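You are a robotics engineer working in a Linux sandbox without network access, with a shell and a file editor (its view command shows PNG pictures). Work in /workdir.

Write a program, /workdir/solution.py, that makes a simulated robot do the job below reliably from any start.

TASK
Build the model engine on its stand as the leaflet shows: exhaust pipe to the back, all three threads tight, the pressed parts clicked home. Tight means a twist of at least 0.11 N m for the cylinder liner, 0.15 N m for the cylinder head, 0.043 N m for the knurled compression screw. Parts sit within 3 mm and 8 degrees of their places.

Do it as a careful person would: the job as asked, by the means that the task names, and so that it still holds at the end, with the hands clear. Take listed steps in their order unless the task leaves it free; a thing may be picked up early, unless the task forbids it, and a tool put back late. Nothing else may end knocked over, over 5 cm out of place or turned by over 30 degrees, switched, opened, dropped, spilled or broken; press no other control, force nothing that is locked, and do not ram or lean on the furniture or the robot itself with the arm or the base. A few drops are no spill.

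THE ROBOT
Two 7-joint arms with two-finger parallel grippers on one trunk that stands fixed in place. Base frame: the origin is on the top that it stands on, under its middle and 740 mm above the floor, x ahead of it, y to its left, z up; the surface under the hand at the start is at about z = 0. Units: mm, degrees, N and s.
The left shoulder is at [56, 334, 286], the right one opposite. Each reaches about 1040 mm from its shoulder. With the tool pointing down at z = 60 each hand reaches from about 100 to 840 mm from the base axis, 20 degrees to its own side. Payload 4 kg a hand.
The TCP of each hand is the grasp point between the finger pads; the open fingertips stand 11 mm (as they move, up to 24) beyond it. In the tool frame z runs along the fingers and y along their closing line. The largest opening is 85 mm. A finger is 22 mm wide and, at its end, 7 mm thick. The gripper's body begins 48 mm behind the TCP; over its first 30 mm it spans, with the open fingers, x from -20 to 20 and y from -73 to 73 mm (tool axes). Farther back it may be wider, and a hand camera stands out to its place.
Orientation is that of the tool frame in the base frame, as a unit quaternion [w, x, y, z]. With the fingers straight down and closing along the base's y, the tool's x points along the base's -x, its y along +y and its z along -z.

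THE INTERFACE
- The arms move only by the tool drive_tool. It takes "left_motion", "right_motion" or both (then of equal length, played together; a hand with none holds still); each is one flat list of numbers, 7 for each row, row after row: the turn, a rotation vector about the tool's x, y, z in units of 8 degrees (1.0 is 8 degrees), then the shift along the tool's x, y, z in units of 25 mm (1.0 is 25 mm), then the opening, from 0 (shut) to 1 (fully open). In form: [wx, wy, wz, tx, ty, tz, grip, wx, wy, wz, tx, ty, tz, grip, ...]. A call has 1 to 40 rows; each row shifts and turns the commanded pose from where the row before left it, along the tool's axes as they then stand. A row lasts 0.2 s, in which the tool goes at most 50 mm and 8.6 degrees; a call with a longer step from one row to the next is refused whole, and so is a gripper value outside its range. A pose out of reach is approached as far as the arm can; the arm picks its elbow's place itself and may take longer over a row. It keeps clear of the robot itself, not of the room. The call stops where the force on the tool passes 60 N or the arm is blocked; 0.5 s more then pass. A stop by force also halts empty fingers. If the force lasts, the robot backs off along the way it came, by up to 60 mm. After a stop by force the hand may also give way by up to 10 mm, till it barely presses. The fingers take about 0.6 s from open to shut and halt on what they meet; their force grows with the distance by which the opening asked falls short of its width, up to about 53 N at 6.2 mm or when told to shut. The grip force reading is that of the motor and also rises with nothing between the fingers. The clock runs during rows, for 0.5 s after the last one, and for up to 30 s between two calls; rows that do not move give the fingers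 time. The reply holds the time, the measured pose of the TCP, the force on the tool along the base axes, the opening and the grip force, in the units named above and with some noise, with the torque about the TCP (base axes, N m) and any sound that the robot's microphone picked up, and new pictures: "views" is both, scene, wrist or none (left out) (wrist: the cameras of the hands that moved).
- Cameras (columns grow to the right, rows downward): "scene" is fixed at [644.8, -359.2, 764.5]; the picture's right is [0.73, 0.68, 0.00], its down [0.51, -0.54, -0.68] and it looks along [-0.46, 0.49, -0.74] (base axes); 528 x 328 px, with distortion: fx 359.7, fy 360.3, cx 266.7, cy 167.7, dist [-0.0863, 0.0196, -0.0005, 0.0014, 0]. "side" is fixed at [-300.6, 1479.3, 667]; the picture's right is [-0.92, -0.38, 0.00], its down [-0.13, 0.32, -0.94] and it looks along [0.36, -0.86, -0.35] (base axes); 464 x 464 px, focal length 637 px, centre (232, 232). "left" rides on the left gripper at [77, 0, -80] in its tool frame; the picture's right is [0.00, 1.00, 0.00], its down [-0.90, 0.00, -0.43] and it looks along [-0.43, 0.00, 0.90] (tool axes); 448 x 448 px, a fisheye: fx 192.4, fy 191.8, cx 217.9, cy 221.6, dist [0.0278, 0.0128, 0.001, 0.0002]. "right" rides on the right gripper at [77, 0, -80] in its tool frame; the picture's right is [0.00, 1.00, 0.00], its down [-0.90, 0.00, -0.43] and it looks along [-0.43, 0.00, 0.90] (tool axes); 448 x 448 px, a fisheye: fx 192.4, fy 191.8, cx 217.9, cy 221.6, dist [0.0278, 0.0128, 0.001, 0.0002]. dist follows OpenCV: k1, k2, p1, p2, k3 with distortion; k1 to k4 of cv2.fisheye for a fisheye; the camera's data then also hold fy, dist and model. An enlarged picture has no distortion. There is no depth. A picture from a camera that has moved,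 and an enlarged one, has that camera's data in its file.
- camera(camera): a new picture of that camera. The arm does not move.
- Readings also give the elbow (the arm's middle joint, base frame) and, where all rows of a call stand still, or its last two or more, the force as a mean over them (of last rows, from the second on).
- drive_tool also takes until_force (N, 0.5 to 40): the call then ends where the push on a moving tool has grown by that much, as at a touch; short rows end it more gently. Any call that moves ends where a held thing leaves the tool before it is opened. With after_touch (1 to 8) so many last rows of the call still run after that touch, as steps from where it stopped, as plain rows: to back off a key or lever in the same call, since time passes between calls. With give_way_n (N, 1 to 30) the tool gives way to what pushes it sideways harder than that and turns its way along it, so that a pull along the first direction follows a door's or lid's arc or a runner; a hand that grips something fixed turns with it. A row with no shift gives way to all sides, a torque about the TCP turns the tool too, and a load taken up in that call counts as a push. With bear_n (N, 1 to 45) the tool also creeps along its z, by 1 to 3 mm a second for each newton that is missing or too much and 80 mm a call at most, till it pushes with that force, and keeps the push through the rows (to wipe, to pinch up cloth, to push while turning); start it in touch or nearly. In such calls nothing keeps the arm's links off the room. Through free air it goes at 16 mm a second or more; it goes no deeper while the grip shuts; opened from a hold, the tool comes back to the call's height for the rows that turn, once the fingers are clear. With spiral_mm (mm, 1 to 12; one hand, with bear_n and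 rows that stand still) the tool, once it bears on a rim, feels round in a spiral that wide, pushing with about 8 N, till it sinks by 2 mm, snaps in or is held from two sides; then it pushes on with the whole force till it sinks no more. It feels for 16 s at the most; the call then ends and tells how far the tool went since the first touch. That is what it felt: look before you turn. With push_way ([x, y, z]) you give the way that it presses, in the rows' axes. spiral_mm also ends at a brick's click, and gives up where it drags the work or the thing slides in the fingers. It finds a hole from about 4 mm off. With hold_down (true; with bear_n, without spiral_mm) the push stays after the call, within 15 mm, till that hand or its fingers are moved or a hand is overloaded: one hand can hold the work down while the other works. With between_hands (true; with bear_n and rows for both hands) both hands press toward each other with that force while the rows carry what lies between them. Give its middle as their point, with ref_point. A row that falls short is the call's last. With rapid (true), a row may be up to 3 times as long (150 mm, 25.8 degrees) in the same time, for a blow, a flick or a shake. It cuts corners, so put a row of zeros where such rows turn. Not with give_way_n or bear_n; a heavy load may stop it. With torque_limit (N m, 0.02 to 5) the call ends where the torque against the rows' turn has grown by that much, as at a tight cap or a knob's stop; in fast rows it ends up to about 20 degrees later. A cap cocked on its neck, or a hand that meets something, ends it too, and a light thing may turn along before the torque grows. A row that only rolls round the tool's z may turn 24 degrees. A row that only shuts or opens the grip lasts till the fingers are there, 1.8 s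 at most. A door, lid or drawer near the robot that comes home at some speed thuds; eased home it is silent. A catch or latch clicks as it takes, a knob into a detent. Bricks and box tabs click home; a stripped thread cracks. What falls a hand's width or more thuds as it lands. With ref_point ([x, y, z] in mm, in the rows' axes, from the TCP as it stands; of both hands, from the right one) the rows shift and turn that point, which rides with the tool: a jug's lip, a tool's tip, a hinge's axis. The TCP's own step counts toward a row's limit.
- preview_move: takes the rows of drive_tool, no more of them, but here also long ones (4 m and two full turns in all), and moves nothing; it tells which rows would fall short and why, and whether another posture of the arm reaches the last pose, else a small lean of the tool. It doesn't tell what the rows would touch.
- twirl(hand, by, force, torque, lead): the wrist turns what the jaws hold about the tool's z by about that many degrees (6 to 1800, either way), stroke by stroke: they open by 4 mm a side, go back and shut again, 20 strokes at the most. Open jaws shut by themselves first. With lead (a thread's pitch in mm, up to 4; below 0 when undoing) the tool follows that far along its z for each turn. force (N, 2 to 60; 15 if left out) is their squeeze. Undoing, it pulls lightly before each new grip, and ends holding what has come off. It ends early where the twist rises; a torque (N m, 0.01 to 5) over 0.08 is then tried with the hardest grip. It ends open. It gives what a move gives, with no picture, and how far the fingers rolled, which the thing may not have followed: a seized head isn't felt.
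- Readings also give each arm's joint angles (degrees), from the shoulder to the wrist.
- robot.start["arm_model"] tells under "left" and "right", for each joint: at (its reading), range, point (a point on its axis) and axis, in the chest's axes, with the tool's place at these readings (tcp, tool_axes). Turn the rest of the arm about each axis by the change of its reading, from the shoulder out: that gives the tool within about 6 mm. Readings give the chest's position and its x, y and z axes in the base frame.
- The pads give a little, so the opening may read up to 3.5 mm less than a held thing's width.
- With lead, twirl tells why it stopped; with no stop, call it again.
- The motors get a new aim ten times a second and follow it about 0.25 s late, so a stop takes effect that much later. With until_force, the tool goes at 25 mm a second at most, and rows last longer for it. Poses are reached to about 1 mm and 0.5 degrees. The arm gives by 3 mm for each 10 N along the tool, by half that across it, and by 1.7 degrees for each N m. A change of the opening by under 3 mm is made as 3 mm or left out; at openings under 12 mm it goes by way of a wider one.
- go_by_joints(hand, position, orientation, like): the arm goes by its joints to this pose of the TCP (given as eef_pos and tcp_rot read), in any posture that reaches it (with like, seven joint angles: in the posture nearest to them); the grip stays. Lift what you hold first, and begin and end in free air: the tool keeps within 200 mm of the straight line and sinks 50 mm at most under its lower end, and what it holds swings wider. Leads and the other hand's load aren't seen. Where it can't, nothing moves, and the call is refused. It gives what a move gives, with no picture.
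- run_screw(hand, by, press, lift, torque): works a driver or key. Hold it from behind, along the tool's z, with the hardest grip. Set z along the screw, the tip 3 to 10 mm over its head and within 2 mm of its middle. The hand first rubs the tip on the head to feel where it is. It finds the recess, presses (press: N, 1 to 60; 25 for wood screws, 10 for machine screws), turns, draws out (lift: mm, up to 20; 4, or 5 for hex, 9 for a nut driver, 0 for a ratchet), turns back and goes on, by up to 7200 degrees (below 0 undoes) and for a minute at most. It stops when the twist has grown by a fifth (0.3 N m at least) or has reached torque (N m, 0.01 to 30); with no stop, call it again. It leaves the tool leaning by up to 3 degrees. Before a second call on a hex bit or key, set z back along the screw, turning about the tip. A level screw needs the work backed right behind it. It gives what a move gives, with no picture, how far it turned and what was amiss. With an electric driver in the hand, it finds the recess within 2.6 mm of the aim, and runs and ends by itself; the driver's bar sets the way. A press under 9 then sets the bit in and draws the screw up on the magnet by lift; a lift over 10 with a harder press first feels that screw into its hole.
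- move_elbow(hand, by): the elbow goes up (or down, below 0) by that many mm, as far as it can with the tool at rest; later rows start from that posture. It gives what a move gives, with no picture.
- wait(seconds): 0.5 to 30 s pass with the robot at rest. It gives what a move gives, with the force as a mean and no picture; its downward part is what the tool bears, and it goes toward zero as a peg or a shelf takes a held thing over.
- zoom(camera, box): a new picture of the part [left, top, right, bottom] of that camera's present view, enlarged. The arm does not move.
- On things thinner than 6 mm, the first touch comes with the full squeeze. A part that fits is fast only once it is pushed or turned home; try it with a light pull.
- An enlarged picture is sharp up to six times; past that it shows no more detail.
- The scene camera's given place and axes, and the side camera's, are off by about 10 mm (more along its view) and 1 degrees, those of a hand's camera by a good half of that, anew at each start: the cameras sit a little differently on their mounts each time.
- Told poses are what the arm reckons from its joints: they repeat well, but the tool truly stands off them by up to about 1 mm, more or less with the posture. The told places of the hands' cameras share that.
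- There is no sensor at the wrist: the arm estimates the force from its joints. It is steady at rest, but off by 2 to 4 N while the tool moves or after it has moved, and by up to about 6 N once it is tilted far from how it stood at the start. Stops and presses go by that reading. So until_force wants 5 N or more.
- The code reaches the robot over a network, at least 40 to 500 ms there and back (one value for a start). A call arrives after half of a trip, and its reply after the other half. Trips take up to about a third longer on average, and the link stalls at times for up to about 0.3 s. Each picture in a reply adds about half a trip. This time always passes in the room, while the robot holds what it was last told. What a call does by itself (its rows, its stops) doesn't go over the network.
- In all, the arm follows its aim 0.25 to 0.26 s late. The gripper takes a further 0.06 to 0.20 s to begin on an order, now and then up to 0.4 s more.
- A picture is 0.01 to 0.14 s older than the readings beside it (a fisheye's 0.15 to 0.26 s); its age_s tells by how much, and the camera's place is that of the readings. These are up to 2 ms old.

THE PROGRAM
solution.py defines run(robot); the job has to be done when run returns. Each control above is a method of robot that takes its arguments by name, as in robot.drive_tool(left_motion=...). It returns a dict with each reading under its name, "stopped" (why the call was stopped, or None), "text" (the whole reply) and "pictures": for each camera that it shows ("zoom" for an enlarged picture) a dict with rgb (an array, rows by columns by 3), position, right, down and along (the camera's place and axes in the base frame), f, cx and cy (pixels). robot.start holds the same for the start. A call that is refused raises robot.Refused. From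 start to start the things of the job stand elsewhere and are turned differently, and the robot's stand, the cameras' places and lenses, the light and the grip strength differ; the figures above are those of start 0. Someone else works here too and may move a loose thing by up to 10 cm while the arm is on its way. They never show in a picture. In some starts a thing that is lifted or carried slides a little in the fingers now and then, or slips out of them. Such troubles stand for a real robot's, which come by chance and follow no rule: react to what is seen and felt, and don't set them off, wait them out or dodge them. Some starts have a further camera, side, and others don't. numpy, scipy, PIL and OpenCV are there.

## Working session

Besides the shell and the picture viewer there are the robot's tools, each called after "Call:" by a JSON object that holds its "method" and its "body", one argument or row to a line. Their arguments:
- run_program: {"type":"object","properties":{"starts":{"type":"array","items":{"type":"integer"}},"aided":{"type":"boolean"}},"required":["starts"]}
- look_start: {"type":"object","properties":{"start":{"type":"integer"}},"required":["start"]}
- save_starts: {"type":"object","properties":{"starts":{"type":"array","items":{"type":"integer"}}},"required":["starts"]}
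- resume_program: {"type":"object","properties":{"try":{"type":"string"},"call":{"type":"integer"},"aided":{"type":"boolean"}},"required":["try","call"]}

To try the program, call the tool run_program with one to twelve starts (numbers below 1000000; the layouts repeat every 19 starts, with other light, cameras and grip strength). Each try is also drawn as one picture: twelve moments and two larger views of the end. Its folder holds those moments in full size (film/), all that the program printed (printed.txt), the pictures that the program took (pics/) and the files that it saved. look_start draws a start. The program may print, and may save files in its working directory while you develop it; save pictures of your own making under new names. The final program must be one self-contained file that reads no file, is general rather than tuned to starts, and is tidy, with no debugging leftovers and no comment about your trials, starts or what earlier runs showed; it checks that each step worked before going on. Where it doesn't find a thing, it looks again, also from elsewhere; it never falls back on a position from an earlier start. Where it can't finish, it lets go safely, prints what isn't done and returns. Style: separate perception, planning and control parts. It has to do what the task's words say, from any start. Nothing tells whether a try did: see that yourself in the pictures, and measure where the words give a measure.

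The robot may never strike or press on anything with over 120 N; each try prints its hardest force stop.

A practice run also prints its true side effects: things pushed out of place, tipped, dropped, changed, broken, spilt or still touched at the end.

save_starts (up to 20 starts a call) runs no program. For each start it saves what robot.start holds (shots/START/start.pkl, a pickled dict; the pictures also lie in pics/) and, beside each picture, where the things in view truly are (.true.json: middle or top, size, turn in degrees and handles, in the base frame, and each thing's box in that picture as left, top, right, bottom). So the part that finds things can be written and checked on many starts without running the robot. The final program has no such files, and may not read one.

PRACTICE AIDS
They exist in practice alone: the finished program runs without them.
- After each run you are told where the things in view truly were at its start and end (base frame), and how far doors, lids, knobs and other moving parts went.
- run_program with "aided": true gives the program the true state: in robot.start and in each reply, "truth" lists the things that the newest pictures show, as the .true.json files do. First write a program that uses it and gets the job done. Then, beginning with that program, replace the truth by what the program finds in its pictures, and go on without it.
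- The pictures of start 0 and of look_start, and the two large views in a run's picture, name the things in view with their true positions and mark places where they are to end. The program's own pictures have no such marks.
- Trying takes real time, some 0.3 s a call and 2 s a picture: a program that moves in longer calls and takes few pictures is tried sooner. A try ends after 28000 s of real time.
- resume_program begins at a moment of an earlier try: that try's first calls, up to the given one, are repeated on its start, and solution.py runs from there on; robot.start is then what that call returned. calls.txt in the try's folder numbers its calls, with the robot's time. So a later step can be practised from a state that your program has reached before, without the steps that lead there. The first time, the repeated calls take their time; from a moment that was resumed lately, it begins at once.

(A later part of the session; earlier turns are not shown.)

```bash
cd /workdir/dev; cat hand.py lookout.py
```

```text
# ----------------------------------------------------------------------------
# Control: one arm
# ----------------------------------------------------------------------------

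PARKED = np.array([0.0, -28.0, 0.0, 62.0, 0.0, 95.0, 0.0])


class Hand:
    """Moves one arm and keeps its latest readings and what it holds."""

    def __init__(self, robot, name, scene):
        self.robot, self.name = robot, name
        self.chain = Chain(robot.start, name)
        self.planner = Planner(name, self.chain, scene)
        self.lens = robot.start["pictures"][name]
        self.mount = np.zeros(3), np.eye(3)
        self.offset = np.zeros(3)
        self.part = self.held = None
        self.clicked = False
        self.read(robot.start)
        self.opening = min(self.width, FULL_OPENING)

    def read(self, reply):
        self.p = np.array(reply[self.name + "_eef_pos"], float) + self.offset
        self.R = from_quat(reply[self.name + "_tcp_rot"])
        self.q = np.array(reply[self.name + "_joint angles"], float)
        self.width = float(reply[self.name + "_width"])
        self.stopped = reply["stopped"] or ""
        self.clicked |= any(sound in str(reply.get("heard")) for sound in ("snap", "click"))
        if self.part and "held thing left" in self.stopped:
            raise Lost("the %s slipped out of the fingers" % self.part.name)

    def load(self):
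        """The pose of the held part."""
        return self.held.carried(self.p, self.R)

    def spheres(self):
        return np.vstack([hand_spheres(self.width)] + ([load_spheres(self.held)] if self.held else []))

    def holds(self, part):
        return max(part.width - 4.5, self.opening + 0.8) < self.width < part.width + 2.5

    def fingers(self):
        tip = fingertip(self.width)
        return [Box(self.p + self.R @ [0, side * (self.width / 2 + 7), tip - 25], [22, 13, 50], self.R) for side in (-1, 1)]

    def in_sight(self):
        """What stands in the way of the hand's own camera."""
        return self.fingers() + (self.load().solids() if self.held else [])

    def solids(self):
        joints = self.chain.forward(self.q[None])[2][0]
        links = [Cylinder(joints[a] - 40 * unit(joints[b] - joints[a]), joints[b] + 40 * unit(joints[b] - joints[a]),
                          ARM_RADIUS) for a, b in ((1, 3), (3, 5), (5, 6))]
        return links + [Box(self.p + self.R @ [15, 0, -70], [180, 150, 200], self.R)]

    def row(self, shift=(0, 0, 0), spin=(0, 0, 0)):
        return [*(np.array(spin) / 8), *(np.array(shift) / 25), self.opening / FULL_OPENING]

    def drive(self, rows, **options):
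        for first in range(0, len(rows), 40):
            motion = [float(v) for row in rows[first:first + 40] for v in row]
            self.read(self.robot.drive_tool(**{self.name + "_motion": motion}, **options))
            if self.stopped:
                break

    def follow(self, p, R, **options):
        """Leads the tool along a row of poses that begins where it is."""
        self.drive([self.row(R[i].T @ (p[i + 1] - p[i]), np.degrees(to_rotvec(R[i].T @ R[i + 1])))
                    for i in range(len(p) - 1)], **options)

    def line(self, p, R=None, step=25.0, **options):
        spin = np.zeros(3) if R is None else to_rotvec(self.R.T @ R)
        count = int(max(np.linalg.norm(p - self.p) / step, np.degrees(np.linalg.norm(spin)) / 8)) + 1
        t = np.linspace(0, 1, count + 1)[:, None]
        self.follow(self.p + t * (p - self.p), self.R @ from_rotvec(t * spin), **options)

    def swing(self, centre, degrees, rate=6.0, lead=0.0, **options):
        """Turns the tool clockwise about the upright through a point, sinking by the lead for each turn.
        Returns how far it went."""
        angles = np.linspace(0, degrees, int(abs(degrees) / rate) + 2)[:, None]
        turns, before = from_rotvec(-np.radians(angles) * Z), self.R
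        self.follow(centre + turns @ (self.p - centre) - angles / 360 * lead * Z, turns @ self.R, **options)
        return wrap(-heading((self.R @ before.T)[:, 0]) - degrees / 2) + degrees / 2

    def settle(self, p, R, within=0.5):
        """Corrects what the arm falls short of a pose."""
        for _ in range(4):
            spin = np.degrees(to_rotvec(self.R.T @ R))
            if np.linalg.norm(self.p - p) < within and np.linalg.norm(spin) < 0.6:
                break
            self.drive([self.row(0.7 * self.R.T @ (p - self.p), 0.7 * spin)])

    def descend(self, p, R, within=0.5):
        """Goes down to a pose in free air, and tells whether it met nothing on the way."""
        self.line(p + 2 * Z, R, step=5, until_force=11)
        if np.linalg.norm(self.p - p) > 6:
            return False
        self.settle(p, R, within)
        return True

    def bear(self, force, **options):
        """Pushes straight down."""
        self.drive([self.row()] * 4, bear_n=force, push_way=(self.R.T @ -Z).tolist(), **options)

    def rise(self, by):
        self.line(self.p + by * Z, step=12)

    def set_opening(self, width):
        self.opening = float(np.clip(width, 0, FULL_OPENING))
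        self.drive([self.row()])

    def twirl(self, degrees, torque):
        """Turns a threaded part stroke by stroke. Returns how far the fingers rolled and whether the twist was reached."""
        reply = self.robot.twirl(hand=self.name, by=degrees, force=20, torque=torque, lead=float(np.sign(degrees)))
        self.read(reply)
        self.opening = min(self.width, FULL_OPENING)
        return abs(float(reply["fingers rolled"])), "torque asked" in self.stopped

    def travel(self, goal):
        """Goes to a posture by a free way, with the other arm out of the way."""
        self.planner.other.park()
        self.go(self.planner.route(self.q, goal, self.spheres()))

    def try_travel(self, goal):
        """Tells whether there is a way to a posture, and takes it if so."""
        try:
            stops = self.planner.route(self.q, goal, self.spheres())
        except NoWay:
            return False
        self.planner.other.park()
        self.go(stops)
        return True

    def go(self, stops):
        for q in stops:
            p, R, _, _ = self.chain.forward(q[None])
            try:
                self.read(self.robot.go_by_joints(hand=self.name, position=p[0].tolist(), orientation=to_quat(R[0]),
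                                                  like=q.tolist()))
            except self.robot.Refused:
                t = np.linspace(0, 1, 2 + int(np.abs(q - self.q).sum() / 3))[:, None]
                self.follow(*self.chain.forward(self.q + t * (q - self.q))[:2])
            if self.stopped:
                raise NoWay("the %s arm was stopped: %s" % (self.name, self.stopped))

    @property
    def parked(self):
        return np.abs(self.q - PARKED)[:6].max() < 12

    def park(self):
        if not self.parked:
            self.go(self.planner.route(self.q, np.append(PARKED[:6], self.q[6]), self.spheres()))
            self.planner.other.planner.other_solids = self.solids()

    def camera(self):
        """The place and axes of the hand's camera."""
        axes = self.R @ CAMERA_AXES
        return self.p + self.R @ CAMERA_AT + axes @ self.mount[0], axes @ self.mount[1]

    def zoom(self, target, radius):
        """An enlarged picture of the ball of this radius about a point. From then on the tool's place is
        reckoned from that picture's camera, so that it agrees with what the picture shows."""
        place, axes = self.camera()
        frame = frame_about(target - place)
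        ring = np.radians(np.arange(0, 360, 30))
        rays = (target - place + radius * (np.outer(np.cos(ring), frame[:, 0]) + np.outer(np.sin(ring), frame[:, 1]))) @ axes
        pixels = fisheye_pixels(self.lens, rays)
        middle = (pixels.min(axis=0) + pixels.max(axis=0)) / 2
        half = max(12.0, np.ptp(pixels, axis=0).max() / 2)
        size = np.array(self.lens["rgb"].shape[1::-1])
        box = np.concatenate([np.clip(middle - half, 0, size - 16), np.clip(middle + half, 16, size)])
        picture = self.robot.zoom(camera=self.name, box=[int(round(v)) for v in box])["pictures"]["zoom"]
        change = picture["position"] - self.R @ CAMERA_AT - self.p
        self.p, self.offset = self.p + change, self.offset + change
        return View(picture, self)


# ----------------------------------------------------------------------------
# Control: leading the cameras about
# ----------------------------------------------------------------------------

SWEEPS = [[(x, y) for y in (380, 190, 0, -380, -190) for x in (170, 440)],
          [(x, y) for y in (480, 285, 95, -480, -285, -95) for x in (110, 320)]]
GOOD_FIT, POOR_FIT = 0.5, 0.36
TABLE_HALF_WIDTH = 630.0


class Lookout:
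    """Takes the pictures that are needed and keeps the scene up to date."""

    def __init__(self, hands, scene):
        self.hands, self.scene = hands, scene

    def handiest(self, point):
        """Both hands, first the one that is better placed for a point."""
        def awkwardness(hand):
            reach = np.linalg.norm((point - hand.chain.base)[:2])
            return max(reach - 330, 4 * (330 - reach)) - 80 * (not hand.parked)
        return sorted(self.hands, key=awkwardness)

    def screened(self, views, thing):
        """Tells the views what may hide a thing from them."""
        for view in views:
            view.blockers = view.near_things + self.scene.screens() + self.scene.things((thing,))
        return views

    def view_from(self, hand, point, radius, distance, toward, screens=()):
        """A list of the picture from that side, which is empty if the camera cannot get there."""
        posture = choose_view(hand, point, radius, distance, toward, screens)
        return [hand.zoom(point, radius)] if posture is not None and hand.try_travel(posture) else []

    def views_around(self, hand, point, radius, distance, screens=()):
        views, first = [], heading(hand.camera()[0] - point)
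        for bearing, tilt in ((0, 28), (120, 28), (240, 28), (60, 28), (180, 28), (300, 28), (0, 0)):
            if len(views) < 3:
                views += self.view_from(hand, point, radius, distance, slanted(first + bearing, tilt), screens)
        return views

    def views_from_above(self, stations):
        return [view for x, y in stations
                for view in self.view_from(self.hands[int(y < -50)], np.array([x, y, 10.0]), 185, 460, Z)]

    def survey(self):
        """Maps the table and finds how the hands' cameras sit."""
        views = []
        for stations in SWEEPS:
            views += self.views_from_above(stations)
            board = find_board(views)
            self.scene.stand = board and find_stand(views, board)
            if self.scene.stand:
                break
        else:
            raise NoWay("the board with the stand is not to be seen")
        self.map_table(views)
        for hand in self.handiest(self.scene.stand.centre):
            self.calibrate(hand)
        self.map_table(views)
        if len(self.scene.rough) < len(KIT):
            self.map_table(views + self.views_from_above(SWEEPS[1]))

    def map_table(self, views):
        scene = self.scene
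        board = scene.board = find_board(views) or scene.board
        scene.fixed.pop("leaflet", None)
        leaflet = Overview(views, board, scene.screens() + scene.stand.solids()).find_leaflet()
        scene.fixed["leaflet"] = leaflet or Box(board.centre + board.rot @ [330, 0, 140], [200, 700, 300], board.rot)
        overview = Overview(views, board, scene.screens() + scene.stand.solids())
        scene.rough = overview.find_parts(KIT)
        scene.fixed.pop("unseen", None)
        scene.fixed.update(board=board, clutter=overview.find_clutter(scene.rough))
        for side in (-1, 1):
            scene.fixed[side] = Box([300, board.centre[1] + side * (TABLE_HALF_WIDTH + 100), 500], [2000, 200, 1000])
        log("map", board.centre, scene.stand.centre, leaflet is not None, [(p.name[-4:], miss(p, q)) for p, q in scene.rough.items()])

    def calibrate(self, hand):
        views = []
        for _ in range(2):
            for posture in calibration_postures(hand, self.scene.stand):
                if hand.try_travel(posture):
                    views.append(hand.zoom(self.scene.stand.at([0, 0, 35]), 115))
            stand = calibrate(hand, views, self.scene.stand)
            log("calibrated", hand.name, len(views), stand.centre, stand.yaw, stand.fit, hand.mount[0])
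            if stand.fit > 0.45:
                self.scene.stand = stand
                return
            hand.mount, views = (np.zeros(3), np.eye(3)), []
            self.find_stand_again()
        raise NoWay("the %s camera does not show the stand well enough" % hand.name)

    def find_stand_again(self):
        x, y, _ = self.scene.stand.centre
        stand = find_stand(self.views_from_above([(x, y + 90), (x, y - 90)]), self.scene.board)
        if stand is None:
            raise NoWay("the stand is no longer to be seen")
        self.scene.move_stand(stand)

    def locate(self, part):
        """The exact pose of a part. It is sought at its last place, then around there, then all over the table."""
        for place, least in self.likely_places(part):
            pose = self.measure(part, place)
            if pose and pose.fit > least:
                self.scene.forget(part)
                self.scene.poses[part] = pose
                if part is SCREW and pose.tilt < 5 and abs(pose.foot[2] - BOARD_SIZE[2]) < 3:
                    self.scene.fixed["holder"] = Cylinder(pose.foot, pose.foot + 14 * Z, 12.5)
                return pose
        raise NoWay("the %s is nowhere to be seen" % part.name)

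    def likely_places(self, part):
        scene, sweeps = self.scene, SWEEPS
        last = scene.place_of(part)
        if last is not None:
            yield last, GOOD_FIT
            sweeps = [[last[:2] + [0, 60], last[:2] - [0, 60]]] + SWEEPS
        scene.mounted.discard(part)
        for stations in sweeps:
            views = self.views_from_above(stations)
            if views:
                for place in Overview(views, scene.board, scene.screens() + scene.things((part,))).sightings(part):
                    yield place, POOR_FIT

    def measure(self, part, near):
        """The pose that suits the part best near a point, or None if the place cannot be seen."""
        scene, views = self.scene, []
        screens = scene.screens() + scene.things((part,)) + [scene.fixed["clutter"]]
        for hand in self.handiest(near):
            if len(views) < 2:
                views += self.views_around(hand, near, part.shape.reach + 16, 215, screens)
        if len(self.screened(views, part)) < 2:
            return None
        pose = track(scene.poses[part], views, 5, 3, 4) if part in scene.mounted else None
        if pose is None or pose.fit < GOOD_FIT:
            pose = search(part.shape, near, views)
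            pose = pose.flipped() if part.even and pose.tilt > 90 else pose
        elif part.shape.rod:
            pose = find_rod(pose, views)
        pose = rested(pose, views, scene.level_at(pose.centre))
        log("measured", part.name, views[0].hand.name, len(views), pose.centre, "tilt %.1f fit %.2f" % (pose.tilt, pose.fit), true_of(part))
        return pose

    def glance(self, hand, thing, pose, reach, point=None):
        """Follows a thing in one picture from where the hand is."""
        view = hand.zoom(pose.centre, pose.shape.reach + 12) if point is None else hand.zoom(point, 45)
        return track(pose, self.screened([view], thing), reach)

    def follow_engine(self, hand, thing, point):
        """Shifts the whole engine to where the stand, or a part on it, is seen. Tells whether it was seen."""
        scene = self.scene
        known = scene.stand if thing == "stand" else scene.poses[thing]
        seen = self.glance(hand, thing, known, 6, point if thing == "stand" else None)
        log("follow", getattr(thing, "name", thing), seen.centre - known.centre, "fit %.2f" % seen.fit)
        if seen.fit > POOR_FIT:
            scene.move_stand(seen if thing == "stand" else scene.stand.moved(np.append(seen.centre - known.centre, 0 * Z)))
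        return seen.fit > POOR_FIT

    def gripped(self, hand, part, pose):
        """How a part sits between the pads that have just closed on it, in the tool's frame."""
        pose = pose.seen_from(hand.p, hand.R)
        pose = pose.moved(np.append(-pose.centre[1] * Y, np.cross(pose.axis, unit(pose.axis * [1, 0, 1]))))
        view = hand.zoom(hand.p + hand.R @ pose.centre, part.shape.reach + 12)
        seen = track(pose.carried(hand.p, hand.R), self.screened([view], part), 2, 0.3, 0.8).seen_from(hand.p, hand.R)
        log("gripped", seen.centre - pose.centre, np.degrees(np.cross(pose.axis, seen.axis)), hand.p + hand.R @ seen.centre, true_of(part))
        return seen

    def check_held(self, hand):
        """Looks how the part sits in the hand, and tells whether it has kept its seat."""
        if hand.width < hand.opening + 0.8:
            raise Lost("the %s slipped out of the fingers" % hand.part.name)
        view = hand.zoom(hand.load().centre, hand.part.shape.reach + 12)
        view.blockers, before = hand.fingers(), hand.held
        seen = find_in_hand(hand.load(), view, hand.p + hand.R[:, 2] * (fingertip(hand.width) - 8), hand.R[:, 1])
        hand.held = seen.seen_from(hand.p, hand.R)
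        log("in hand", hand.held.centre - before.centre, np.degrees(np.cross(before.axis, hand.held.axis)), "fit %.2f" % seen.fit, seen.centre, true_of(hand.part))
        return np.linalg.norm(hand.held.centre - before.centre) < 2 and angle_between(hand.held.axis, before.axis) < 3

    def review(self):
        """Pictures of the engine from three sides; the stand is followed in them."""
        scene = self.scene
        for _ in range(2):
            hand = next((hand for hand in self.hands if hand.part), self.handiest(scene.stand.centre)[0])
            views = self.views_around(hand, scene.stand.at([0, 0, 70]), 105, 270)
            if views:
                stand = track(scene.stand, self.screened(views, "stand"), 9)
                log("review", hand.name, len(views), stand.centre, stand.yaw, stand.fit)
                if stand.fit > POOR_FIT:
                    scene.move_stand(stand)
                    return views
            self.find_stand_again()
        raise NoWay("the engine cannot be made out")

    def inspect(self, step, views):
        """How a part sits on the engine in the pictures of a review."""
        part = step.part
        expected = step.goal(self.scene.stand, self.scene.poses[part].yaw)
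        pose = track(expected, self.screened(views, part), 3, 3, 2)
        pose = find_rod(pose, views) if part.shape.rod else pose
        log("inspect", part.name, pose.centre - expected.centre, "tilt %.1f yaw %.1f fit %.2f" % (pose.tilt, pose.yaw, pose.fit), true_of(part))
        return pose

    def bar_lag(self, hand):
        """By how many degrees the screw's bar lags behind the open fingers that stand around it."""
        yaw = heading(hand.R[:, 0])
        screw = Pose(SCREW.shape, hand.p - (SCREW.hold + fingertip(SCREW.width) - SCREW.shape.length / 2) * Z, turn(Z, yaw))
        views = self.screened([hand.zoom(screw.centre + 8 * Z, 26)], SCREW)
        screw = find_rod(track(screw, views, 3, 1.5), views, range(-12, 50, 2))
        log("bar", wrap(screw.yaw - yaw, 180), screw.centre, screw.fit, true_of(SCREW))
        return wrap(screw.yaw - yaw, 180)
```

```bash
cd /workdir/dev; cat handler.py
```

```text
# ----------------------------------------------------------------------------
# Control: taking, setting down and fitting parts
# ----------------------------------------------------------------------------

class Handler:
    def __init__(self, hands, scene, lookout):
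        self.hands, self.scene, self.lookout = hands, scene, lookout

    def take(self, grip):
        """Takes a part and lifts it."""
        hand, part = grip.hand, grip.part
        hand.set_opening(grip.opening)
        hand.travel(grip.posture)
        seen = self.lookout.glance(hand, part, grip.pose, 3)
        log("hover", hand.name, "lean", grip.lean, seen.centre - grip.pose.centre, "fit %.2f" % seen.fit)
        if seen.fit < 0.3 or np.linalg.norm(seen.centre - grip.pose.centre) > 3.5:
            raise Lost("the %s is no longer where it was seen" % part.name)
        p = grip.p + seen.centre - grip.pose.centre
        if not hand.descend(p, grip.R):
            raise Lost("the fingers met something on the way to the %s" % part.name)
        hand.set_opening(part.width - part.squeeze)
        if not hand.holds(part):
            hand.set_opening(grip.opening)
            raise Lost("the fingers did not close on the %s" % part.name)
        hand.held, hand.part = self.lookout.gripped(hand, part, seen), part
        self.scene.forget(part)
        hand.rise(HOVER)

    def let_go(self, hand, pose, rise):
        part, hand.part, hand.held = hand.part, None, None
        self.scene.poses[part] = pose
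        hand.set_opening(part.width + 9)
        hand.rise(rise)

    def set_down(self, hand, lying):
        """Puts the held part on a free place of the board, standing or lying if that can be done."""
        part, near = hand.part, hand.load().centre
        for _ in range(3):
            rest = plan_rest(hand, part, hand.held, near, lying) or plan_rest(hand, part, hand.held, near, not lying)
            goal, posture, _ = rest or plan_any_rest(hand, near)
            log("set down at", goal.centre, goal.tilt)
            hand.travel(posture)
            if self.lookout.check_held(hand):
                break
        p, R = tool_for(hand.held, goal)
        if hand.descend(p + 5 * Z, R, 1.0):
            hand.line(p - 4 * Z, R, step=1.0, until_force=5)
        log("set down", hand.p - p)
        self.let_go(hand, hand.load(), HOVER)

    def insert(self, hand, step):
        """Brings the held part onto its seat, and tells whether it got there."""
        for _ in range(5):
            goal, posture, cost = best_goal(hand, step.part, hand.held, step.goals(self.scene.stand), step.entry + SIGHT)
            if not np.isfinite(cost):
                break
            hand.travel(posture)
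            if not self.lookout.check_held(hand):
                continue
            if not self.lookout.follow_engine(hand, step.host, goal.at(step.entry - step.rest)):
                self.lookout.review()
            elif self.lower(hand, step, step.goal(self.scene.stand, goal.yaw)):
                return True
        return False

    def lower(self, hand, step, goal):
        p, R = tool_for(hand.held, goal)
        if hand.descend(p + (step.entry + 4) * Z, R, 0.4):
            hand.line(p + (step.rest - 1.5) * Z, R, step=2, until_force=6)
            log("touch", hand.p - p)
            hand.bear(7)
            log("bear", hand.p - p, "rest", step.rest)
            if hand.p[2] - p[2] > step.seated_under:
                hand.bear(9, spiral_mm=4)
                log("spiral", hand.p - p, hand.stopped)
            if hand.p[2] - p[2] < step.seated_under and np.linalg.norm((hand.p - p)[:2]) < 4.5:
                return True
        hand.line(p + (step.entry + SIGHT) * Z, R, step=10)
        return False

    def recover(self, step):
        """Notes where a lost part may be, and draws the hands back."""
        scene = self.scene
        for hand in self.hands:
            if hand.part:
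                seat, place = step.goal(scene.stand, hand.load().yaw, step.rest), hand.load().centre
                if np.linalg.norm((place - seat.centre)[:2]) < 12:
                    scene.poses[step.part] = seat
                    scene.mounted.add(step.part)
                else:
                    scene.rough[step.part] = np.append(place[:2], scene.level_at(place) + step.part.shape.radius)
                hand.part = hand.held = None
            if not hand.parked and hand.planner.room(hand.q[None], hand.spheres())[0] < 15:
                hand.rise(HOVER)


# ----------------------------------------------------------------------------
# Control: making parts fast
# ----------------------------------------------------------------------------

TWIST, KNURL_TWIST = 0.3, 0.25
PRESSES, LAST_PUSH = (15, 22, 30, 38, 45), 16.0
BAR_ROOM, BAR_PLAY, PIPE_AT = 40.0, 22.0, 36.0


class Fastener:
    def __init__(self, scene, lookout):
        self.scene, self.lookout = scene, lookout

    def come_to(self, part, height, opening, yaws=range(0, 360, 15), roll=None):
        """Brings a hand down over a seated part, with the TCP at this height over the part's foot."""
        def place():
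            return self.scene.poses[part].foot + height * Z

        frames = np.array([tool_frame(yaw) for yaw in yaws])
        hands = self.lookout.handiest(place())
        hand, _, R, posture = best_approach(hands, place(), frames, opening, (part,), roll)
        hand.set_opening(opening)
        hand.travel(posture)
        if not self.lookout.follow_engine(hand, HEAD if part is SCREW else part, None):
            raise Lost("the %s is not on its seat" % part.name)
        if not hand.descend(place(), R, 0.4):
            raise Lost("the fingers met something at the %s" % part.name)
        return hand

    def tighten(self, part):
        """Screws a part down until a further turn no longer moves it."""
        hand = self.come_to(part, part.hold + fingertip(part.width), part.width + 9)
        for _ in range(7):
            rolled, reached = hand.twirl(1500, TWIST)
            log("twirl", rolled, reached, hand.p)
            if reached and rolled < 20:
                break
        hand.rise(HOVER)
        return reached and rolled < 20

    def start_screw(self, hand):
        """Turns the screw into its thread while it is still held."""
        upright = angle_between(hand.R[:, 2], -Z) < 10
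        degrees = min(120.0 if upright else 45.0, hand.q[6] - hand.chain.low[6] - 15)
        hand.swing(hand.load().centre, max(0.0, degrees), lead=1.0, torque_limit=KNURL_TWIST)

    def tighten_screw(self):
        """Turns the knurl half a turn at a time, with the bar between the pads, until the pads slip on it."""
        yaw = self.scene.poses[SCREW].yaw
        hand = self.come_to(SCREW, SCREW.hold + fingertip(SCREW.width), BAR_ROOM, (yaw, yaw + 180), roll=70)
        centre, lowest, stiff, tight = hand.p.copy(), hand.p[2] - 3, False, False
        hand.swing(centre, -self.lookout.bar_lag(hand), rate=8)
        for _ in range(20):
            hand.set_opening(SCREW.width - 3)
            if not hand.holds(SCREW):
                hand.set_opening(BAR_ROOM)
                raise Lost("the fingers did not close on the %s" % SCREW.name)
            if stiff:
                rolled = hand.swing(centre, BAR_PLAY, lead=1.0)
            else:
                rolled = hand.swing(centre, np.clip(hand.q[6] + 90, 40, 180), lead=1.0, torque_limit=KNURL_TWIST)
            stopped = bool(hand.stopped)
            hand.set_opening(BAR_ROOM)
            lag = self.lookout.bar_lag(hand)
            log("stroke", rolled, stopped, hand.p - centre, hand.q[6])
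            tight, stiff = stiff and lag > rolled - 8, stopped or lag > 8
            if tight:
                break
            hand.swing(centre, -lag - 180 * (hand.q[6] + lag < -45), rate=8)
            centre[2] = max(centre[2] - (rolled - lag) / 360, lowest)
            hand.settle(centre, tool_frame(heading(hand.R[:, 1]) - 90))
        hand.rise(HOVER)
        return tight

    def press(self, part):
        """Presses a part home with the shut fingertips, harder and harder until it clicks."""
        hand = self.come_to(part, part.shape.length + fingertip(0) + 6, 0.0)
        start = hand.p.copy()
        hand.line(start - 12 * Z, step=2, until_force=6)
        log("press touch", hand.p - start + 6 * Z)
        for force in PRESSES:
            hand.bear(force)
            log("press", force, hand.p - start + 6 * Z, hand.clicked)
            if hand.clicked:
                break
        else:
            hand.line(hand.p - LAST_PUSH * Z, step=1.5)
            log("last push", hand.p - start + 6 * Z, hand.clicked, hand.stopped)
        hand.line(start + HOVER * Z, step=12)
        return hand.clicked

    def turn_pipe(self, error):
        """Takes the exhaust pipe loosely between the fingers and swings it round."""
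        ring = self.scene.poses[RING]
        frames = np.array([tool_frame(ring.yaw + flip, pitch) for flip in (0, 180) for pitch in (-30, -15, 0, 15, 30)])
        places = ring.centre + PIPE_AT * ring.rot[:, 0] - (fingertip(12) - 6) * frames[:, :, 2]
        hand, p, R, posture = best_approach(self.lookout.handiest(ring.centre), places, frames, 24.0, (RING,))
        hand.set_opening(24)
        hand.travel(posture)
        hand.zoom(ring.centre, 60)
        if hand.descend(p, R):
            hand.set_opening(10)
            hand.swing(ring.centre, np.clip(error, -40, 40), rate=3, until_force=12)
            hand.set_opening(24)
        hand.rise(HOVER)
```

```bash
cd /workdir/dev; cat view.py shape.py
```

```text
# ----------------------------------------------------------------------------
# Perception: pictures, edges and the fitting of shapes to them
# ----------------------------------------------------------------------------

class View:
    """An enlarged picture with its camera; the hand's mount correction is applied on use."""

    BINS = 8

    def __init__(self, picture, hand):
        self.rgb, self.hand = picture["rgb"], hand
        self.told_place = np.array(picture["position"], float)
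        self.told_axes = np.column_stack([picture["right"], picture["down"], picture["along"]])
        self.f, self.centre = float(picture["f"]), np.array([picture["cx"], picture["cy"]], float) - 0.5
        self.size = np.array(self.rgb.shape[1::-1])
        self.blockers = self.near_things = hand.in_sight()
        self._gradient = self._edge_distance = None
        self._support = {}

    def camera(self):
        shift, spin = self.hand.mount
        return self.told_place + self.told_axes @ shift, self.told_axes @ spin

    @property
    def place(self):
        return self.camera()[0]

    def project(self, points):
        place, axes = self.camera()
        v = (points - place) @ axes
        return v[..., :2] / np.maximum(v[..., 2:], 1.0) * self.f + self.centre

    def rays(self, pixels):
        flat = (np.asarray(pixels, float) - self.centre) / self.f
        return np.concatenate([flat, np.ones(flat.shape[:-1] + (1,))], axis=-1) @ self.camera()[1].T

    def on_plane(self, pixels, height):
        rays, place = self.rays(pixels), self.place
        return place + rays * ((height - place[2]) / np.minimum(rays[..., 2:], -1e-3))

    def scale(self, point):
        """Pixels for each millimetre at this point."""
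        place, axes = self.camera()
        return self.f / max((point - place) @ axes[:, 2], 1.0)

    def inside(self, pixels, border=3):
        return ((pixels > border) & (pixels < self.size - 1 - border)).all(axis=-1)

    def gradient(self):
        """The colour gradient's structure tensor, as three planes."""
        if self._gradient is None:
            image = cv2.GaussianBlur(np.log(self.rgb.astype(np.float32) + 22), (0, 0), 1.1)
            gx, gy = (cv2.Sobel(image, cv2.CV_32F, *order, scale=1 / 8) for order in ((1, 0), (0, 1)))
            self._gradient = np.dstack([(gx * gx).sum(2), (gx * gy).sum(2), (gy * gy).sum(2)])
        return self._gradient

    def edge_distance(self):
        """For faint and for clear edges of each direction, the distance to the nearest one in sixths of a pixel."""
        if self._edge_distance is None:
            xx, xy, yy = self.gradient().transpose(2, 0, 1)
            strength = np.sqrt((xx + yy + np.hypot(xx - yy, 2 * xy)) / 2)
            angle = 0.5 * np.arctan2(2 * xy, xx - yy)
            v, u = np.indices(strength.shape, dtype=np.float32)
            du, dv = np.cos(angle), np.sin(angle)
            ridge = np.ones(strength.shape, bool)
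            for side in (-1, 1):
                ridge &= strength >= cv2.remap(strength, u + side * du, v + side * dv, cv2.INTER_LINEAR)
            floor = max(0.014, 3.2 * float(np.median(strength)))
            maps = np.empty((2, self.BINS) + strength.shape, np.uint8)
            for level, least in enumerate((floor, max(0.06, 2 * floor))):
                edges = ridge & (strength > least)
                count, labels, stats, _ = cv2.connectedComponentsWithStats(edges.astype(np.uint8))
                edges &= stats[labels, cv2.CC_STAT_AREA] >= 8
                for b in range(self.BINS):
                    near = np.abs(wrap(np.degrees(angle) - b * 180 / self.BINS, 180)) < 21
                    distance = cv2.distanceTransform((~(edges & near)).astype(np.uint8), cv2.DIST_L2, 3)
                    maps[level, b] = np.minimum(distance, 42) * 6 + 0.5
            self._edge_distance = maps
        return self._edge_distance

    def trace(self, points, tangents):
        """Where edge points show: their pixels, their normals and which are in sight."""
        pixels = self.project(points)
        along = self.project(points + 0.1 * tangents) - pixels
        normals = unit(along[:, ::-1] * [1, -1])
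        seen = self.inside(pixels)
        if self.blockers and seen.any():
            rays = self.place - points
            steps = points[:, None] + unit(rays)[:, None] * np.arange(2.0, 110, 2.5)[:, None]
            seen &= distance_to(self.blockers, steps).min(axis=1) > 0
        length = np.linalg.norm(along, axis=1) * 10 / self.scale(points.mean(axis=0))
        return pixels, normals, seen * length

    def lift(self, points, normals):
        """How far each edge point moves along its normal in the picture, for each millimetre in space."""
        place, axes = self.camera()
        v = (points - place) @ axes
        inward = -np.sum(normals * v[:, :2], axis=1) / v[:, 2]
        return np.column_stack([normals, inward]) @ axes.T * (self.f / v[:, 2:])

    def support(self, pixels, normals, offsets, blur):
        """From 0 to 1, how well the picture bears out edges at these pixels, for each offset."""
        level = round(2 * np.log2(blur))
        if level not in self._support:
            nearness = np.exp(-0.5 * (np.arange(256) / 6 / 2 ** (level / 2)) ** 2)
            self._support[level] = sum((share * nearness).round().astype(np.uint8)[distance]
                                       for share, distance in zip((153, 102), self.edge_distance()))
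        bins = np.round(np.arctan2(normals[:, 1], normals[:, 0]) / np.pi * self.BINS).astype(int) % self.BINS
        u, v = (np.clip(np.round(pixels[:, i]).astype(np.int32) + np.round(offsets[:, i:i + 1]).astype(np.int32),
                        0, self.size[i] - 1) for i in (0, 1))
        return self._support[level].take((bins * self.size[1] + v) * self.size[0] + u) * np.float32(1 / 255)

    def snap(self, pixels, normals, reach):
        """The likeliest edge along each normal: its pixel and a weight."""
        offsets = np.arange(-np.ceil(2.5 * reach) - 1, np.ceil(2.5 * reach) + 1.1, 1.0)
        samples = (pixels[:, None] + normals[:, None] * offsets[:, None]).astype(np.float32)
        xx, xy, yy = cv2.remap(self.gradient(), samples, None, cv2.INTER_LINEAR).transpose(2, 0, 1)
        nx, ny = normals[:, :1], normals[:, 1:]
        across = np.maximum(xx * nx * nx + 2 * xy * nx * ny + yy * ny * ny, 0)
        g = np.sqrt(across)
        before, here, after = g[:, :-2], g[:, 1:-1], g[:, 2:]
        peak = (here >= before) & (here > after) & (across > 0.75 * (xx + yy))[:, 1:-1] & (here > 0.012)
        weight = here / (here + 0.06)
        best = np.argmax(peak * weight * np.exp(-0.5 * (offsets[1:-1] / reach) ** 2), axis=1)
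        pick = np.arange(len(pixels)), best
        fine = 0.5 * (before[pick] - after[pick]) / np.minimum(before[pick] - 2 * here[pick] + after[pick], -1e-9)
        return pixels + normals * (offsets[1:-1][best] + np.clip(fine, -1, 1))[:, None], (peak * weight)[pick]


def fisheye_pixels(lens, rays):
    across = np.maximum(np.hypot(rays[:, 0], rays[:, 1]), 1e-9)
    theta = np.arctan2(across, rays[:, 2])
    bent = theta * (1 + sum(k * theta ** (2 * i + 2) for i, k in enumerate(lens["dist"][:4])))
    return rays[:, :2] * (bent / across)[:, None] * [lens["f"], lens.get("fy", lens["f"])] + [lens["cx"], lens["cy"]]


def circle(radius, height, centre=(0.0, 0.0), spacing=1.2):
    angle = np.linspace(0, 2 * np.pi, max(12, int(2 * np.pi * radius / spacing)), endpoint=False)
    cos, sin, zero = np.cos(angle), np.sin(angle), np.zeros(len(angle))
    return np.column_stack([centre[0] + radius * cos, centre[1] + radius * sin, zero + height]), \
        np.column_stack([-sin, cos, zero])


def segment(a, b, spacing=1.2):
    a, b = np.array(a, float), np.array(b, float)
    count = max(1, int(round(np.linalg.norm(b - a) / spacing)))
    return a + (np.arange(count)[:, None] + 0.5) / count * (b - a), np.tile(unit(b - a), (count, 1))


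def joined(pieces):
    return np.vstack([piece[0] for piece in pieces]), np.vstack([piece[1] for piece in pieces])


class Shape:
    """A turned part. The profile's corners are (radius, height over the foot, how plainly the rim shows),
    from the inside over the foot and up the outside; a rod may stand out along the part's x."""

    CELL = 0.2

    def __init__(self, profile, rod=None):
        self.profile, self.rod = np.array(profile, float), rod
        self.radius, self.length = self.profile[:, :2].max(axis=0)
        self.reach = max(np.hypot(self.radius, self.length / 2), rod[1] if rod else 0)
        corners = np.vstack([self.profile[:, :2], self.profile[::-1, :2] * [-1, 1]]) + [self.radius + 1, 1]
        grid = np.zeros((int((self.length + 2) / self.CELL), int((2 * self.radius + 2) / self.CELL)), np.uint8)
        for half in np.split(corners, 2):
            cv2.fillPoly(grid, [np.round(half / self.CELL * 16).astype(np.int32)], 1, shift=4)
        self.grid = cv2.erode(grid, np.ones((3, 3), np.uint8)).astype(bool)
        self.drums = [(max(a[0], b[0]), a[1], b[1]) for a, b in zip(self.profile, self.profile[1:]) if b[1] > a[1]]
        rims = [(circle(r, h, spacing=self.reach / 14), plain) for r, h, plain in self.profile if plain > 0]
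        self.rims = *joined([rim for rim, _ in rims]), np.concatenate([[plain] * len(rim[0]) for rim, plain in rims])

    def contains(self, points):
        row = ((points[..., 2] + 1) / self.CELL + 0.5).astype(int)
        column = ((np.hypot(points[..., 0], points[..., 1]) + self.radius + 1) / self.CELL + 0.5).astype(int)
        return self.grid[np.clip(row, 0, len(self.grid) - 1), np.minimum(column, self.grid.shape[1] - 1)]

    def outlines(self, eye):
        """The lines along which the sides turn away from an eye in the part's frame."""
        across, bearing = np.hypot(eye[0], eye[1]) + 1e-6, np.arctan2(eye[1], eye[0])
        lines = []
        for (r0, h0, _), (r1, h1, _) in zip(self.profile[:-1], self.profile[1:]):
            if h1 - h0 > 2:
                cosine = (r0 + (r1 - r0) / (h1 - h0) * (eye[2] - h0)) / across
                for side in ((-1, 1) if abs(cosine) < 1 else ()):
                    angle = bearing + side * np.arccos(cosine)
                    out = np.array([np.cos(angle), np.sin(angle), 0])
                    lines.append(segment(r0 * out + h0 * Z, r1 * out + h1 * Z, self.reach / 14))
        return lines

    def rod_outlines(self, eye):
        start, end, radius, height = self.rod
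        out = radius * unit(np.cross(X, eye - height * Z))
        lines = [segment(start * X + height * Z + side * out, end * X + height * Z + side * out, self.reach / 25)
                 for side in (-1, 1)]
        for x in (start, end):
            points, tangents = circle(radius, x, spacing=self.reach / 14)
            lines.append((points[:, [2, 0, 1]] + height * Z, tangents[:, [2, 0, 1]]))
        return lines

    def edges(self, eye, with_rod=True):
        """Points, tangents and weights of the edges that the part itself does not hide."""
        lines = self.outlines(eye) + (self.rod_outlines(eye) if self.rod and with_rod else [])
        points, tangents = joined([self.rims] + lines)
        weights = np.append(self.rims[2], np.ones(len(points) - len(self.rims[2])))
        steps = 0.6 * (3.4 * self.reach) ** np.linspace(0, 1, 22)
        shown = ~self.contains(points[:, None] + unit(eye - points)[:, None] * steps[:, None]).any(axis=1)
        return points[shown], tangents[shown], weights[shown]


class Pose:
    """Where a part's middle is and how the part is turned; its z leads from the foot to the top."""

    def __init__(self, shape, centre, rot):
        self.shape, self.centre, self.rot = shape, np.array(centre, float), np.array(rot, float)
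        self.score = self.fit = 0.0

    @property
    def axis(self):
        return self.rot[:, 2]

    @property
    def foot(self):
        return self.at(0)

    @property
    def tilt(self):
        return angle_between(self.axis, Z)

    @property
    def yaw(self):
        return heading(self.rot[:, 0])

    def at(self, height):
        return self.centre + self.axis * (height - self.shape.length / 2)

    def moved(self, step):
        return Pose(self.shape, self.centre + step[:3], from_rotvec(step[3:]) @ self.rot)

    def flipped(self):
        other = copy.copy(self)
        other.rot = self.rot @ turn(X, 180)
        return other

    def carried(self, p, R):
        """This pose, given in a frame at p and R, in the frame around that one."""
        return Pose(self.shape, p + R @ self.centre, R @ self.rot)

    def seen_from(self, p, R):
        return Pose(self.shape, (self.centre - p) @ R, R.T @ self.rot)

    def solids(self):
        solids = [Cylinder(self.at(low), self.at(high), radius) for radius, low, high in self.shape.drums]
        if self.shape.rod:
            start, end, radius, height = self.shape.rod
            solids.append(Cylinder(*(self.at(height) + x * self.rot[:, 0] for x in (start, end)), radius))
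        return solids

    def bottom(self):
        """The height of the part's lowest point."""
        lean = np.sqrt(max(0.0, 1 - self.axis[2] ** 2))
        return min(self.at(height)[2] - radius * lean for radius, height, _ in self.shape.profile)

    def edges(self, view, with_rod=True):
        points, tangents, weights = self.shape.edges((view.place - self.foot) @ self.rot, with_rod)
        return points @ self.rot.T + self.foot, tangents @ self.rot.T, weights


def sphere_directions(count):
    height = np.linspace(1, -1, count)
    angle = np.arange(count) * np.pi * (3 - np.sqrt(5))
    return np.column_stack([np.sqrt(1 - height ** 2) * np.cos(angle), np.sqrt(1 - height ** 2) * np.sin(angle), height])


def square_grid(reach, step):
    line = np.arange(-(reach // step), reach // step + 1) * step
    return np.stack(np.meshgrid(line, line), axis=-1).reshape(-1, 2)


EDGE_BY_CHANCE = 0.3


def slide(pose, views, reach, step, with_rod=False):
    """Slides the part's outline over each picture and moves the part to where the best places meet."""
    offsets = square_grid(reach, step)
    normal, pull, score = 0.02 * np.eye(3), 0.02 * pose.centre, 0.0
    for view in views:
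        points, tangents, weights = pose.edges(view, with_rod)
        pixels, normals, seen = view.trace(points, tangents)
        scale = view.scale(pose.centre)
        scores = (view.support(pixels, normals, offsets * scale, step * scale * 0.6) - EDGE_BY_CHANCE) @ (weights * seen)
        ray = unit(view.rays(view.project(pose.centre) + offsets[scores.argmax()] * scale))
        across = np.eye(3) - np.outer(ray, ray)
        normal, pull, score = normal + across, pull + across @ view.place, score + scores.max()
    found = pose.moved(np.append(np.linalg.solve(normal, pull) - pose.centre, np.zeros(3)))
    found.score = score
    return found


def rate(pose, views, with_rod=True):
    """Sets how much of the part's edges the pictures bear out, in sum (score) and on average (fit)."""
    borne = total = 0.0
    for view in views:
        points, tangents, weights = pose.edges(view, with_rod)
        pixels, normals, seen = view.trace(points, tangents)
        blur = max(1.0, 0.3 * view.scale(pose.centre))
        borne += view.support(pixels, normals, np.zeros((1, 2)), blur)[0] @ (weights * seen)
        total += weights @ seen
    pose.score, pose.fit = borne - EDGE_BY_CHANCE * total, borne / max(total, 1.0)
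    return pose


def refine(pose, views, reaches=(1.5, 1.0, 0.7, 0.5, 0.35, 0.3), with_rod=True, prior=None):
    """Draws the part's edges onto those of the pictures. A prior is a pose and its 6 x 6 stiffness."""
    for reach in reaches:
        rows, errors, trust = [], [], []
        for view in views:
            points, tangents, weights = pose.edges(view, with_rod)
            pixels, normals, seen = view.trace(points, tangents)
            scale = view.scale(pose.centre)
            found, strength = view.snap(pixels, normals, max(1.0, reach * scale))
            error = np.sum((found - pixels) * normals, axis=1) / scale
            push = view.lift(points, normals) / scale
            rows.append(np.hstack([push, np.cross(points - pose.centre, push)]))
            errors.append(error)
            trust.append(weights * seen * strength / (1 + (error / reach) ** 2))
        J, error, weight = np.vstack(rows), np.concatenate(errors), np.concatenate(trust)
        normal, pull = J.T @ (J * weight[:, None]) + np.diag([0.1] * 3 + [10.0] * 3), J.T @ (weight * error)
        if prior:
            expected, stiffness = prior
            normal = normal + stiffness
            pull = pull + stiffness @ np.append(expected.centre - pose.centre, np.cross(pose.axis, expected.axis))
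        pose = pose.moved(np.linalg.solve(normal, pull))
    return rate(pose, views, with_rod)


def stiffness(shift, spin):
    """A prior's weights from the deviations to be expected, in mm and degrees."""
    return np.diag(1 / np.append(np.broadcast_to(shift, 3), np.radians(np.broadcast_to(spin, 3))) ** 2)


def best_of(poses):
    return max(poses, key=lambda pose: pose.score)


def track(pose, views, reach, rise=0.3, lean=0.3):
    """Follows a thing that may have shifted sideways, and by about so much in height and tilt."""
    ray = np.mean([unit(pose.centre - view.place) for view in views], axis=0)
    for step in (reach / 6, 0.5):
        shift = slide(pose, views, 6 * step, step).centre - pose.centre
        pose = pose.moved(np.append(shift - ray * shift[2] / ray[2], np.zeros(3)))
    return refine(pose, views, with_rod=False, prior=(pose, stiffness((3, 3, rise), (lean, lean, 3))))


def find_rod(pose, views, angles=range(0, 360, 3)):
    """Turns the part about its axis until its rod matches the pictures."""
    turned = best_of(rate(Pose(pose.shape, pose.centre, pose.rot @ turn(Z, angle)), views) for angle in angles)
    return refine(turned, views, (0.7, 0.5, 0.35, 0.3), prior=(pose, stiffness(0.2, (0.3, 0.3, 10))))


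def search(shape, near, views, reach=12.0):
    """The pose of a part that lies near a point, turned any way."""
    step = max(1.2, shape.reach / 12)
    rough = [slide(Pose(shape, near, frame_about(axis)), views, reach, step) for axis in sphere_directions(260)]
    picked = []
    for pose in sorted(rough, key=lambda p: -p.score):
        if len(picked) < 5 and all(angle_between(pose.axis, other.axis) > 22 for other in picked):
            picked.append(pose)
    picked += [rough[0], rough[-1]]
    picked += [pose.flipped() for pose in picked[:3]]
    best = best_of(refine(slide(pose, views, 3 * step, step * 0.6), views, with_rod=False) for pose in picked)
    best = best_of([best, refine(best.flipped(), views, with_rod=False)])
    return find_rod(best, views) if shape.rod else best


def rested(pose, views, level):
    """A part that seems to stand nearly square on a top is taken to stand quite so, if the pictures allow it."""
    tilt = 180 * round(pose.tilt / 180)
    if abs(pose.tilt - tilt) > 7 or abs(pose.bottom() - level) > 4:
        return pose
    square = Pose(pose.shape, [*pose.centre[:2], level + pose.shape.length / 2], turn(Z, pose.yaw) @ turn(X, tilt))
    square = refine(square, views, (0.7, 0.5, 0.35, 0.3), prior=(square, stiffness((3, 3, 0.05), (0.02, 0.02, 1))))
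    return square if square.score > 0.7 * pose.score else pose


def find_in_hand(expected, view, pads, closing):
    """The pose of a held part. It may have slid down between the pads, or turned about their closing line."""
    frame = np.kron(np.eye(2), frame_about(closing))
    firm = frame @ stiffness((0.6, 0.6, 0.3), 1.0) @ frame.T
    arm = expected.axis * ((expected.centre - pads) @ expected.axis)
    sink = np.append(4 * unit(np.cross(closing, np.cross(closing, Z))), np.zeros(3))
    swing = np.radians(8) * np.append(np.cross(closing, arm), closing)
    loose = np.linalg.inv(np.linalg.inv(firm) + np.outer(sink, sink) + np.outer(swing, swing))
    kept = refine(expected, [view], prior=(expected, firm))
    rough = [slide(expected.moved(a * sink + b * swing), [view], 4, 1.0, with_rod=True)
             for a in range(-1, 5) for b in np.arange(-5, 5.1, 0.5)]
    starts = sorted(rough, key=lambda pose: -pose.score)[:4] + [kept]
    moved = best_of(refine(pose, [view], prior=(expected, loose)) for pose in starts)
    ends = np.array([view.project(np.array([pose.foot, pose.at(pose.shape.length)])) for pose in (expected, kept, moved)])
    _, kept_is_off, moved_is_off = np.linalg.norm(ends - ends[0], axis=2).max(axis=1) > view.scale(kept.centre)
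    return moved if moved_is_off and moved.score > (0.8 if kept_is_off else 1.2) * kept.score else kept
```

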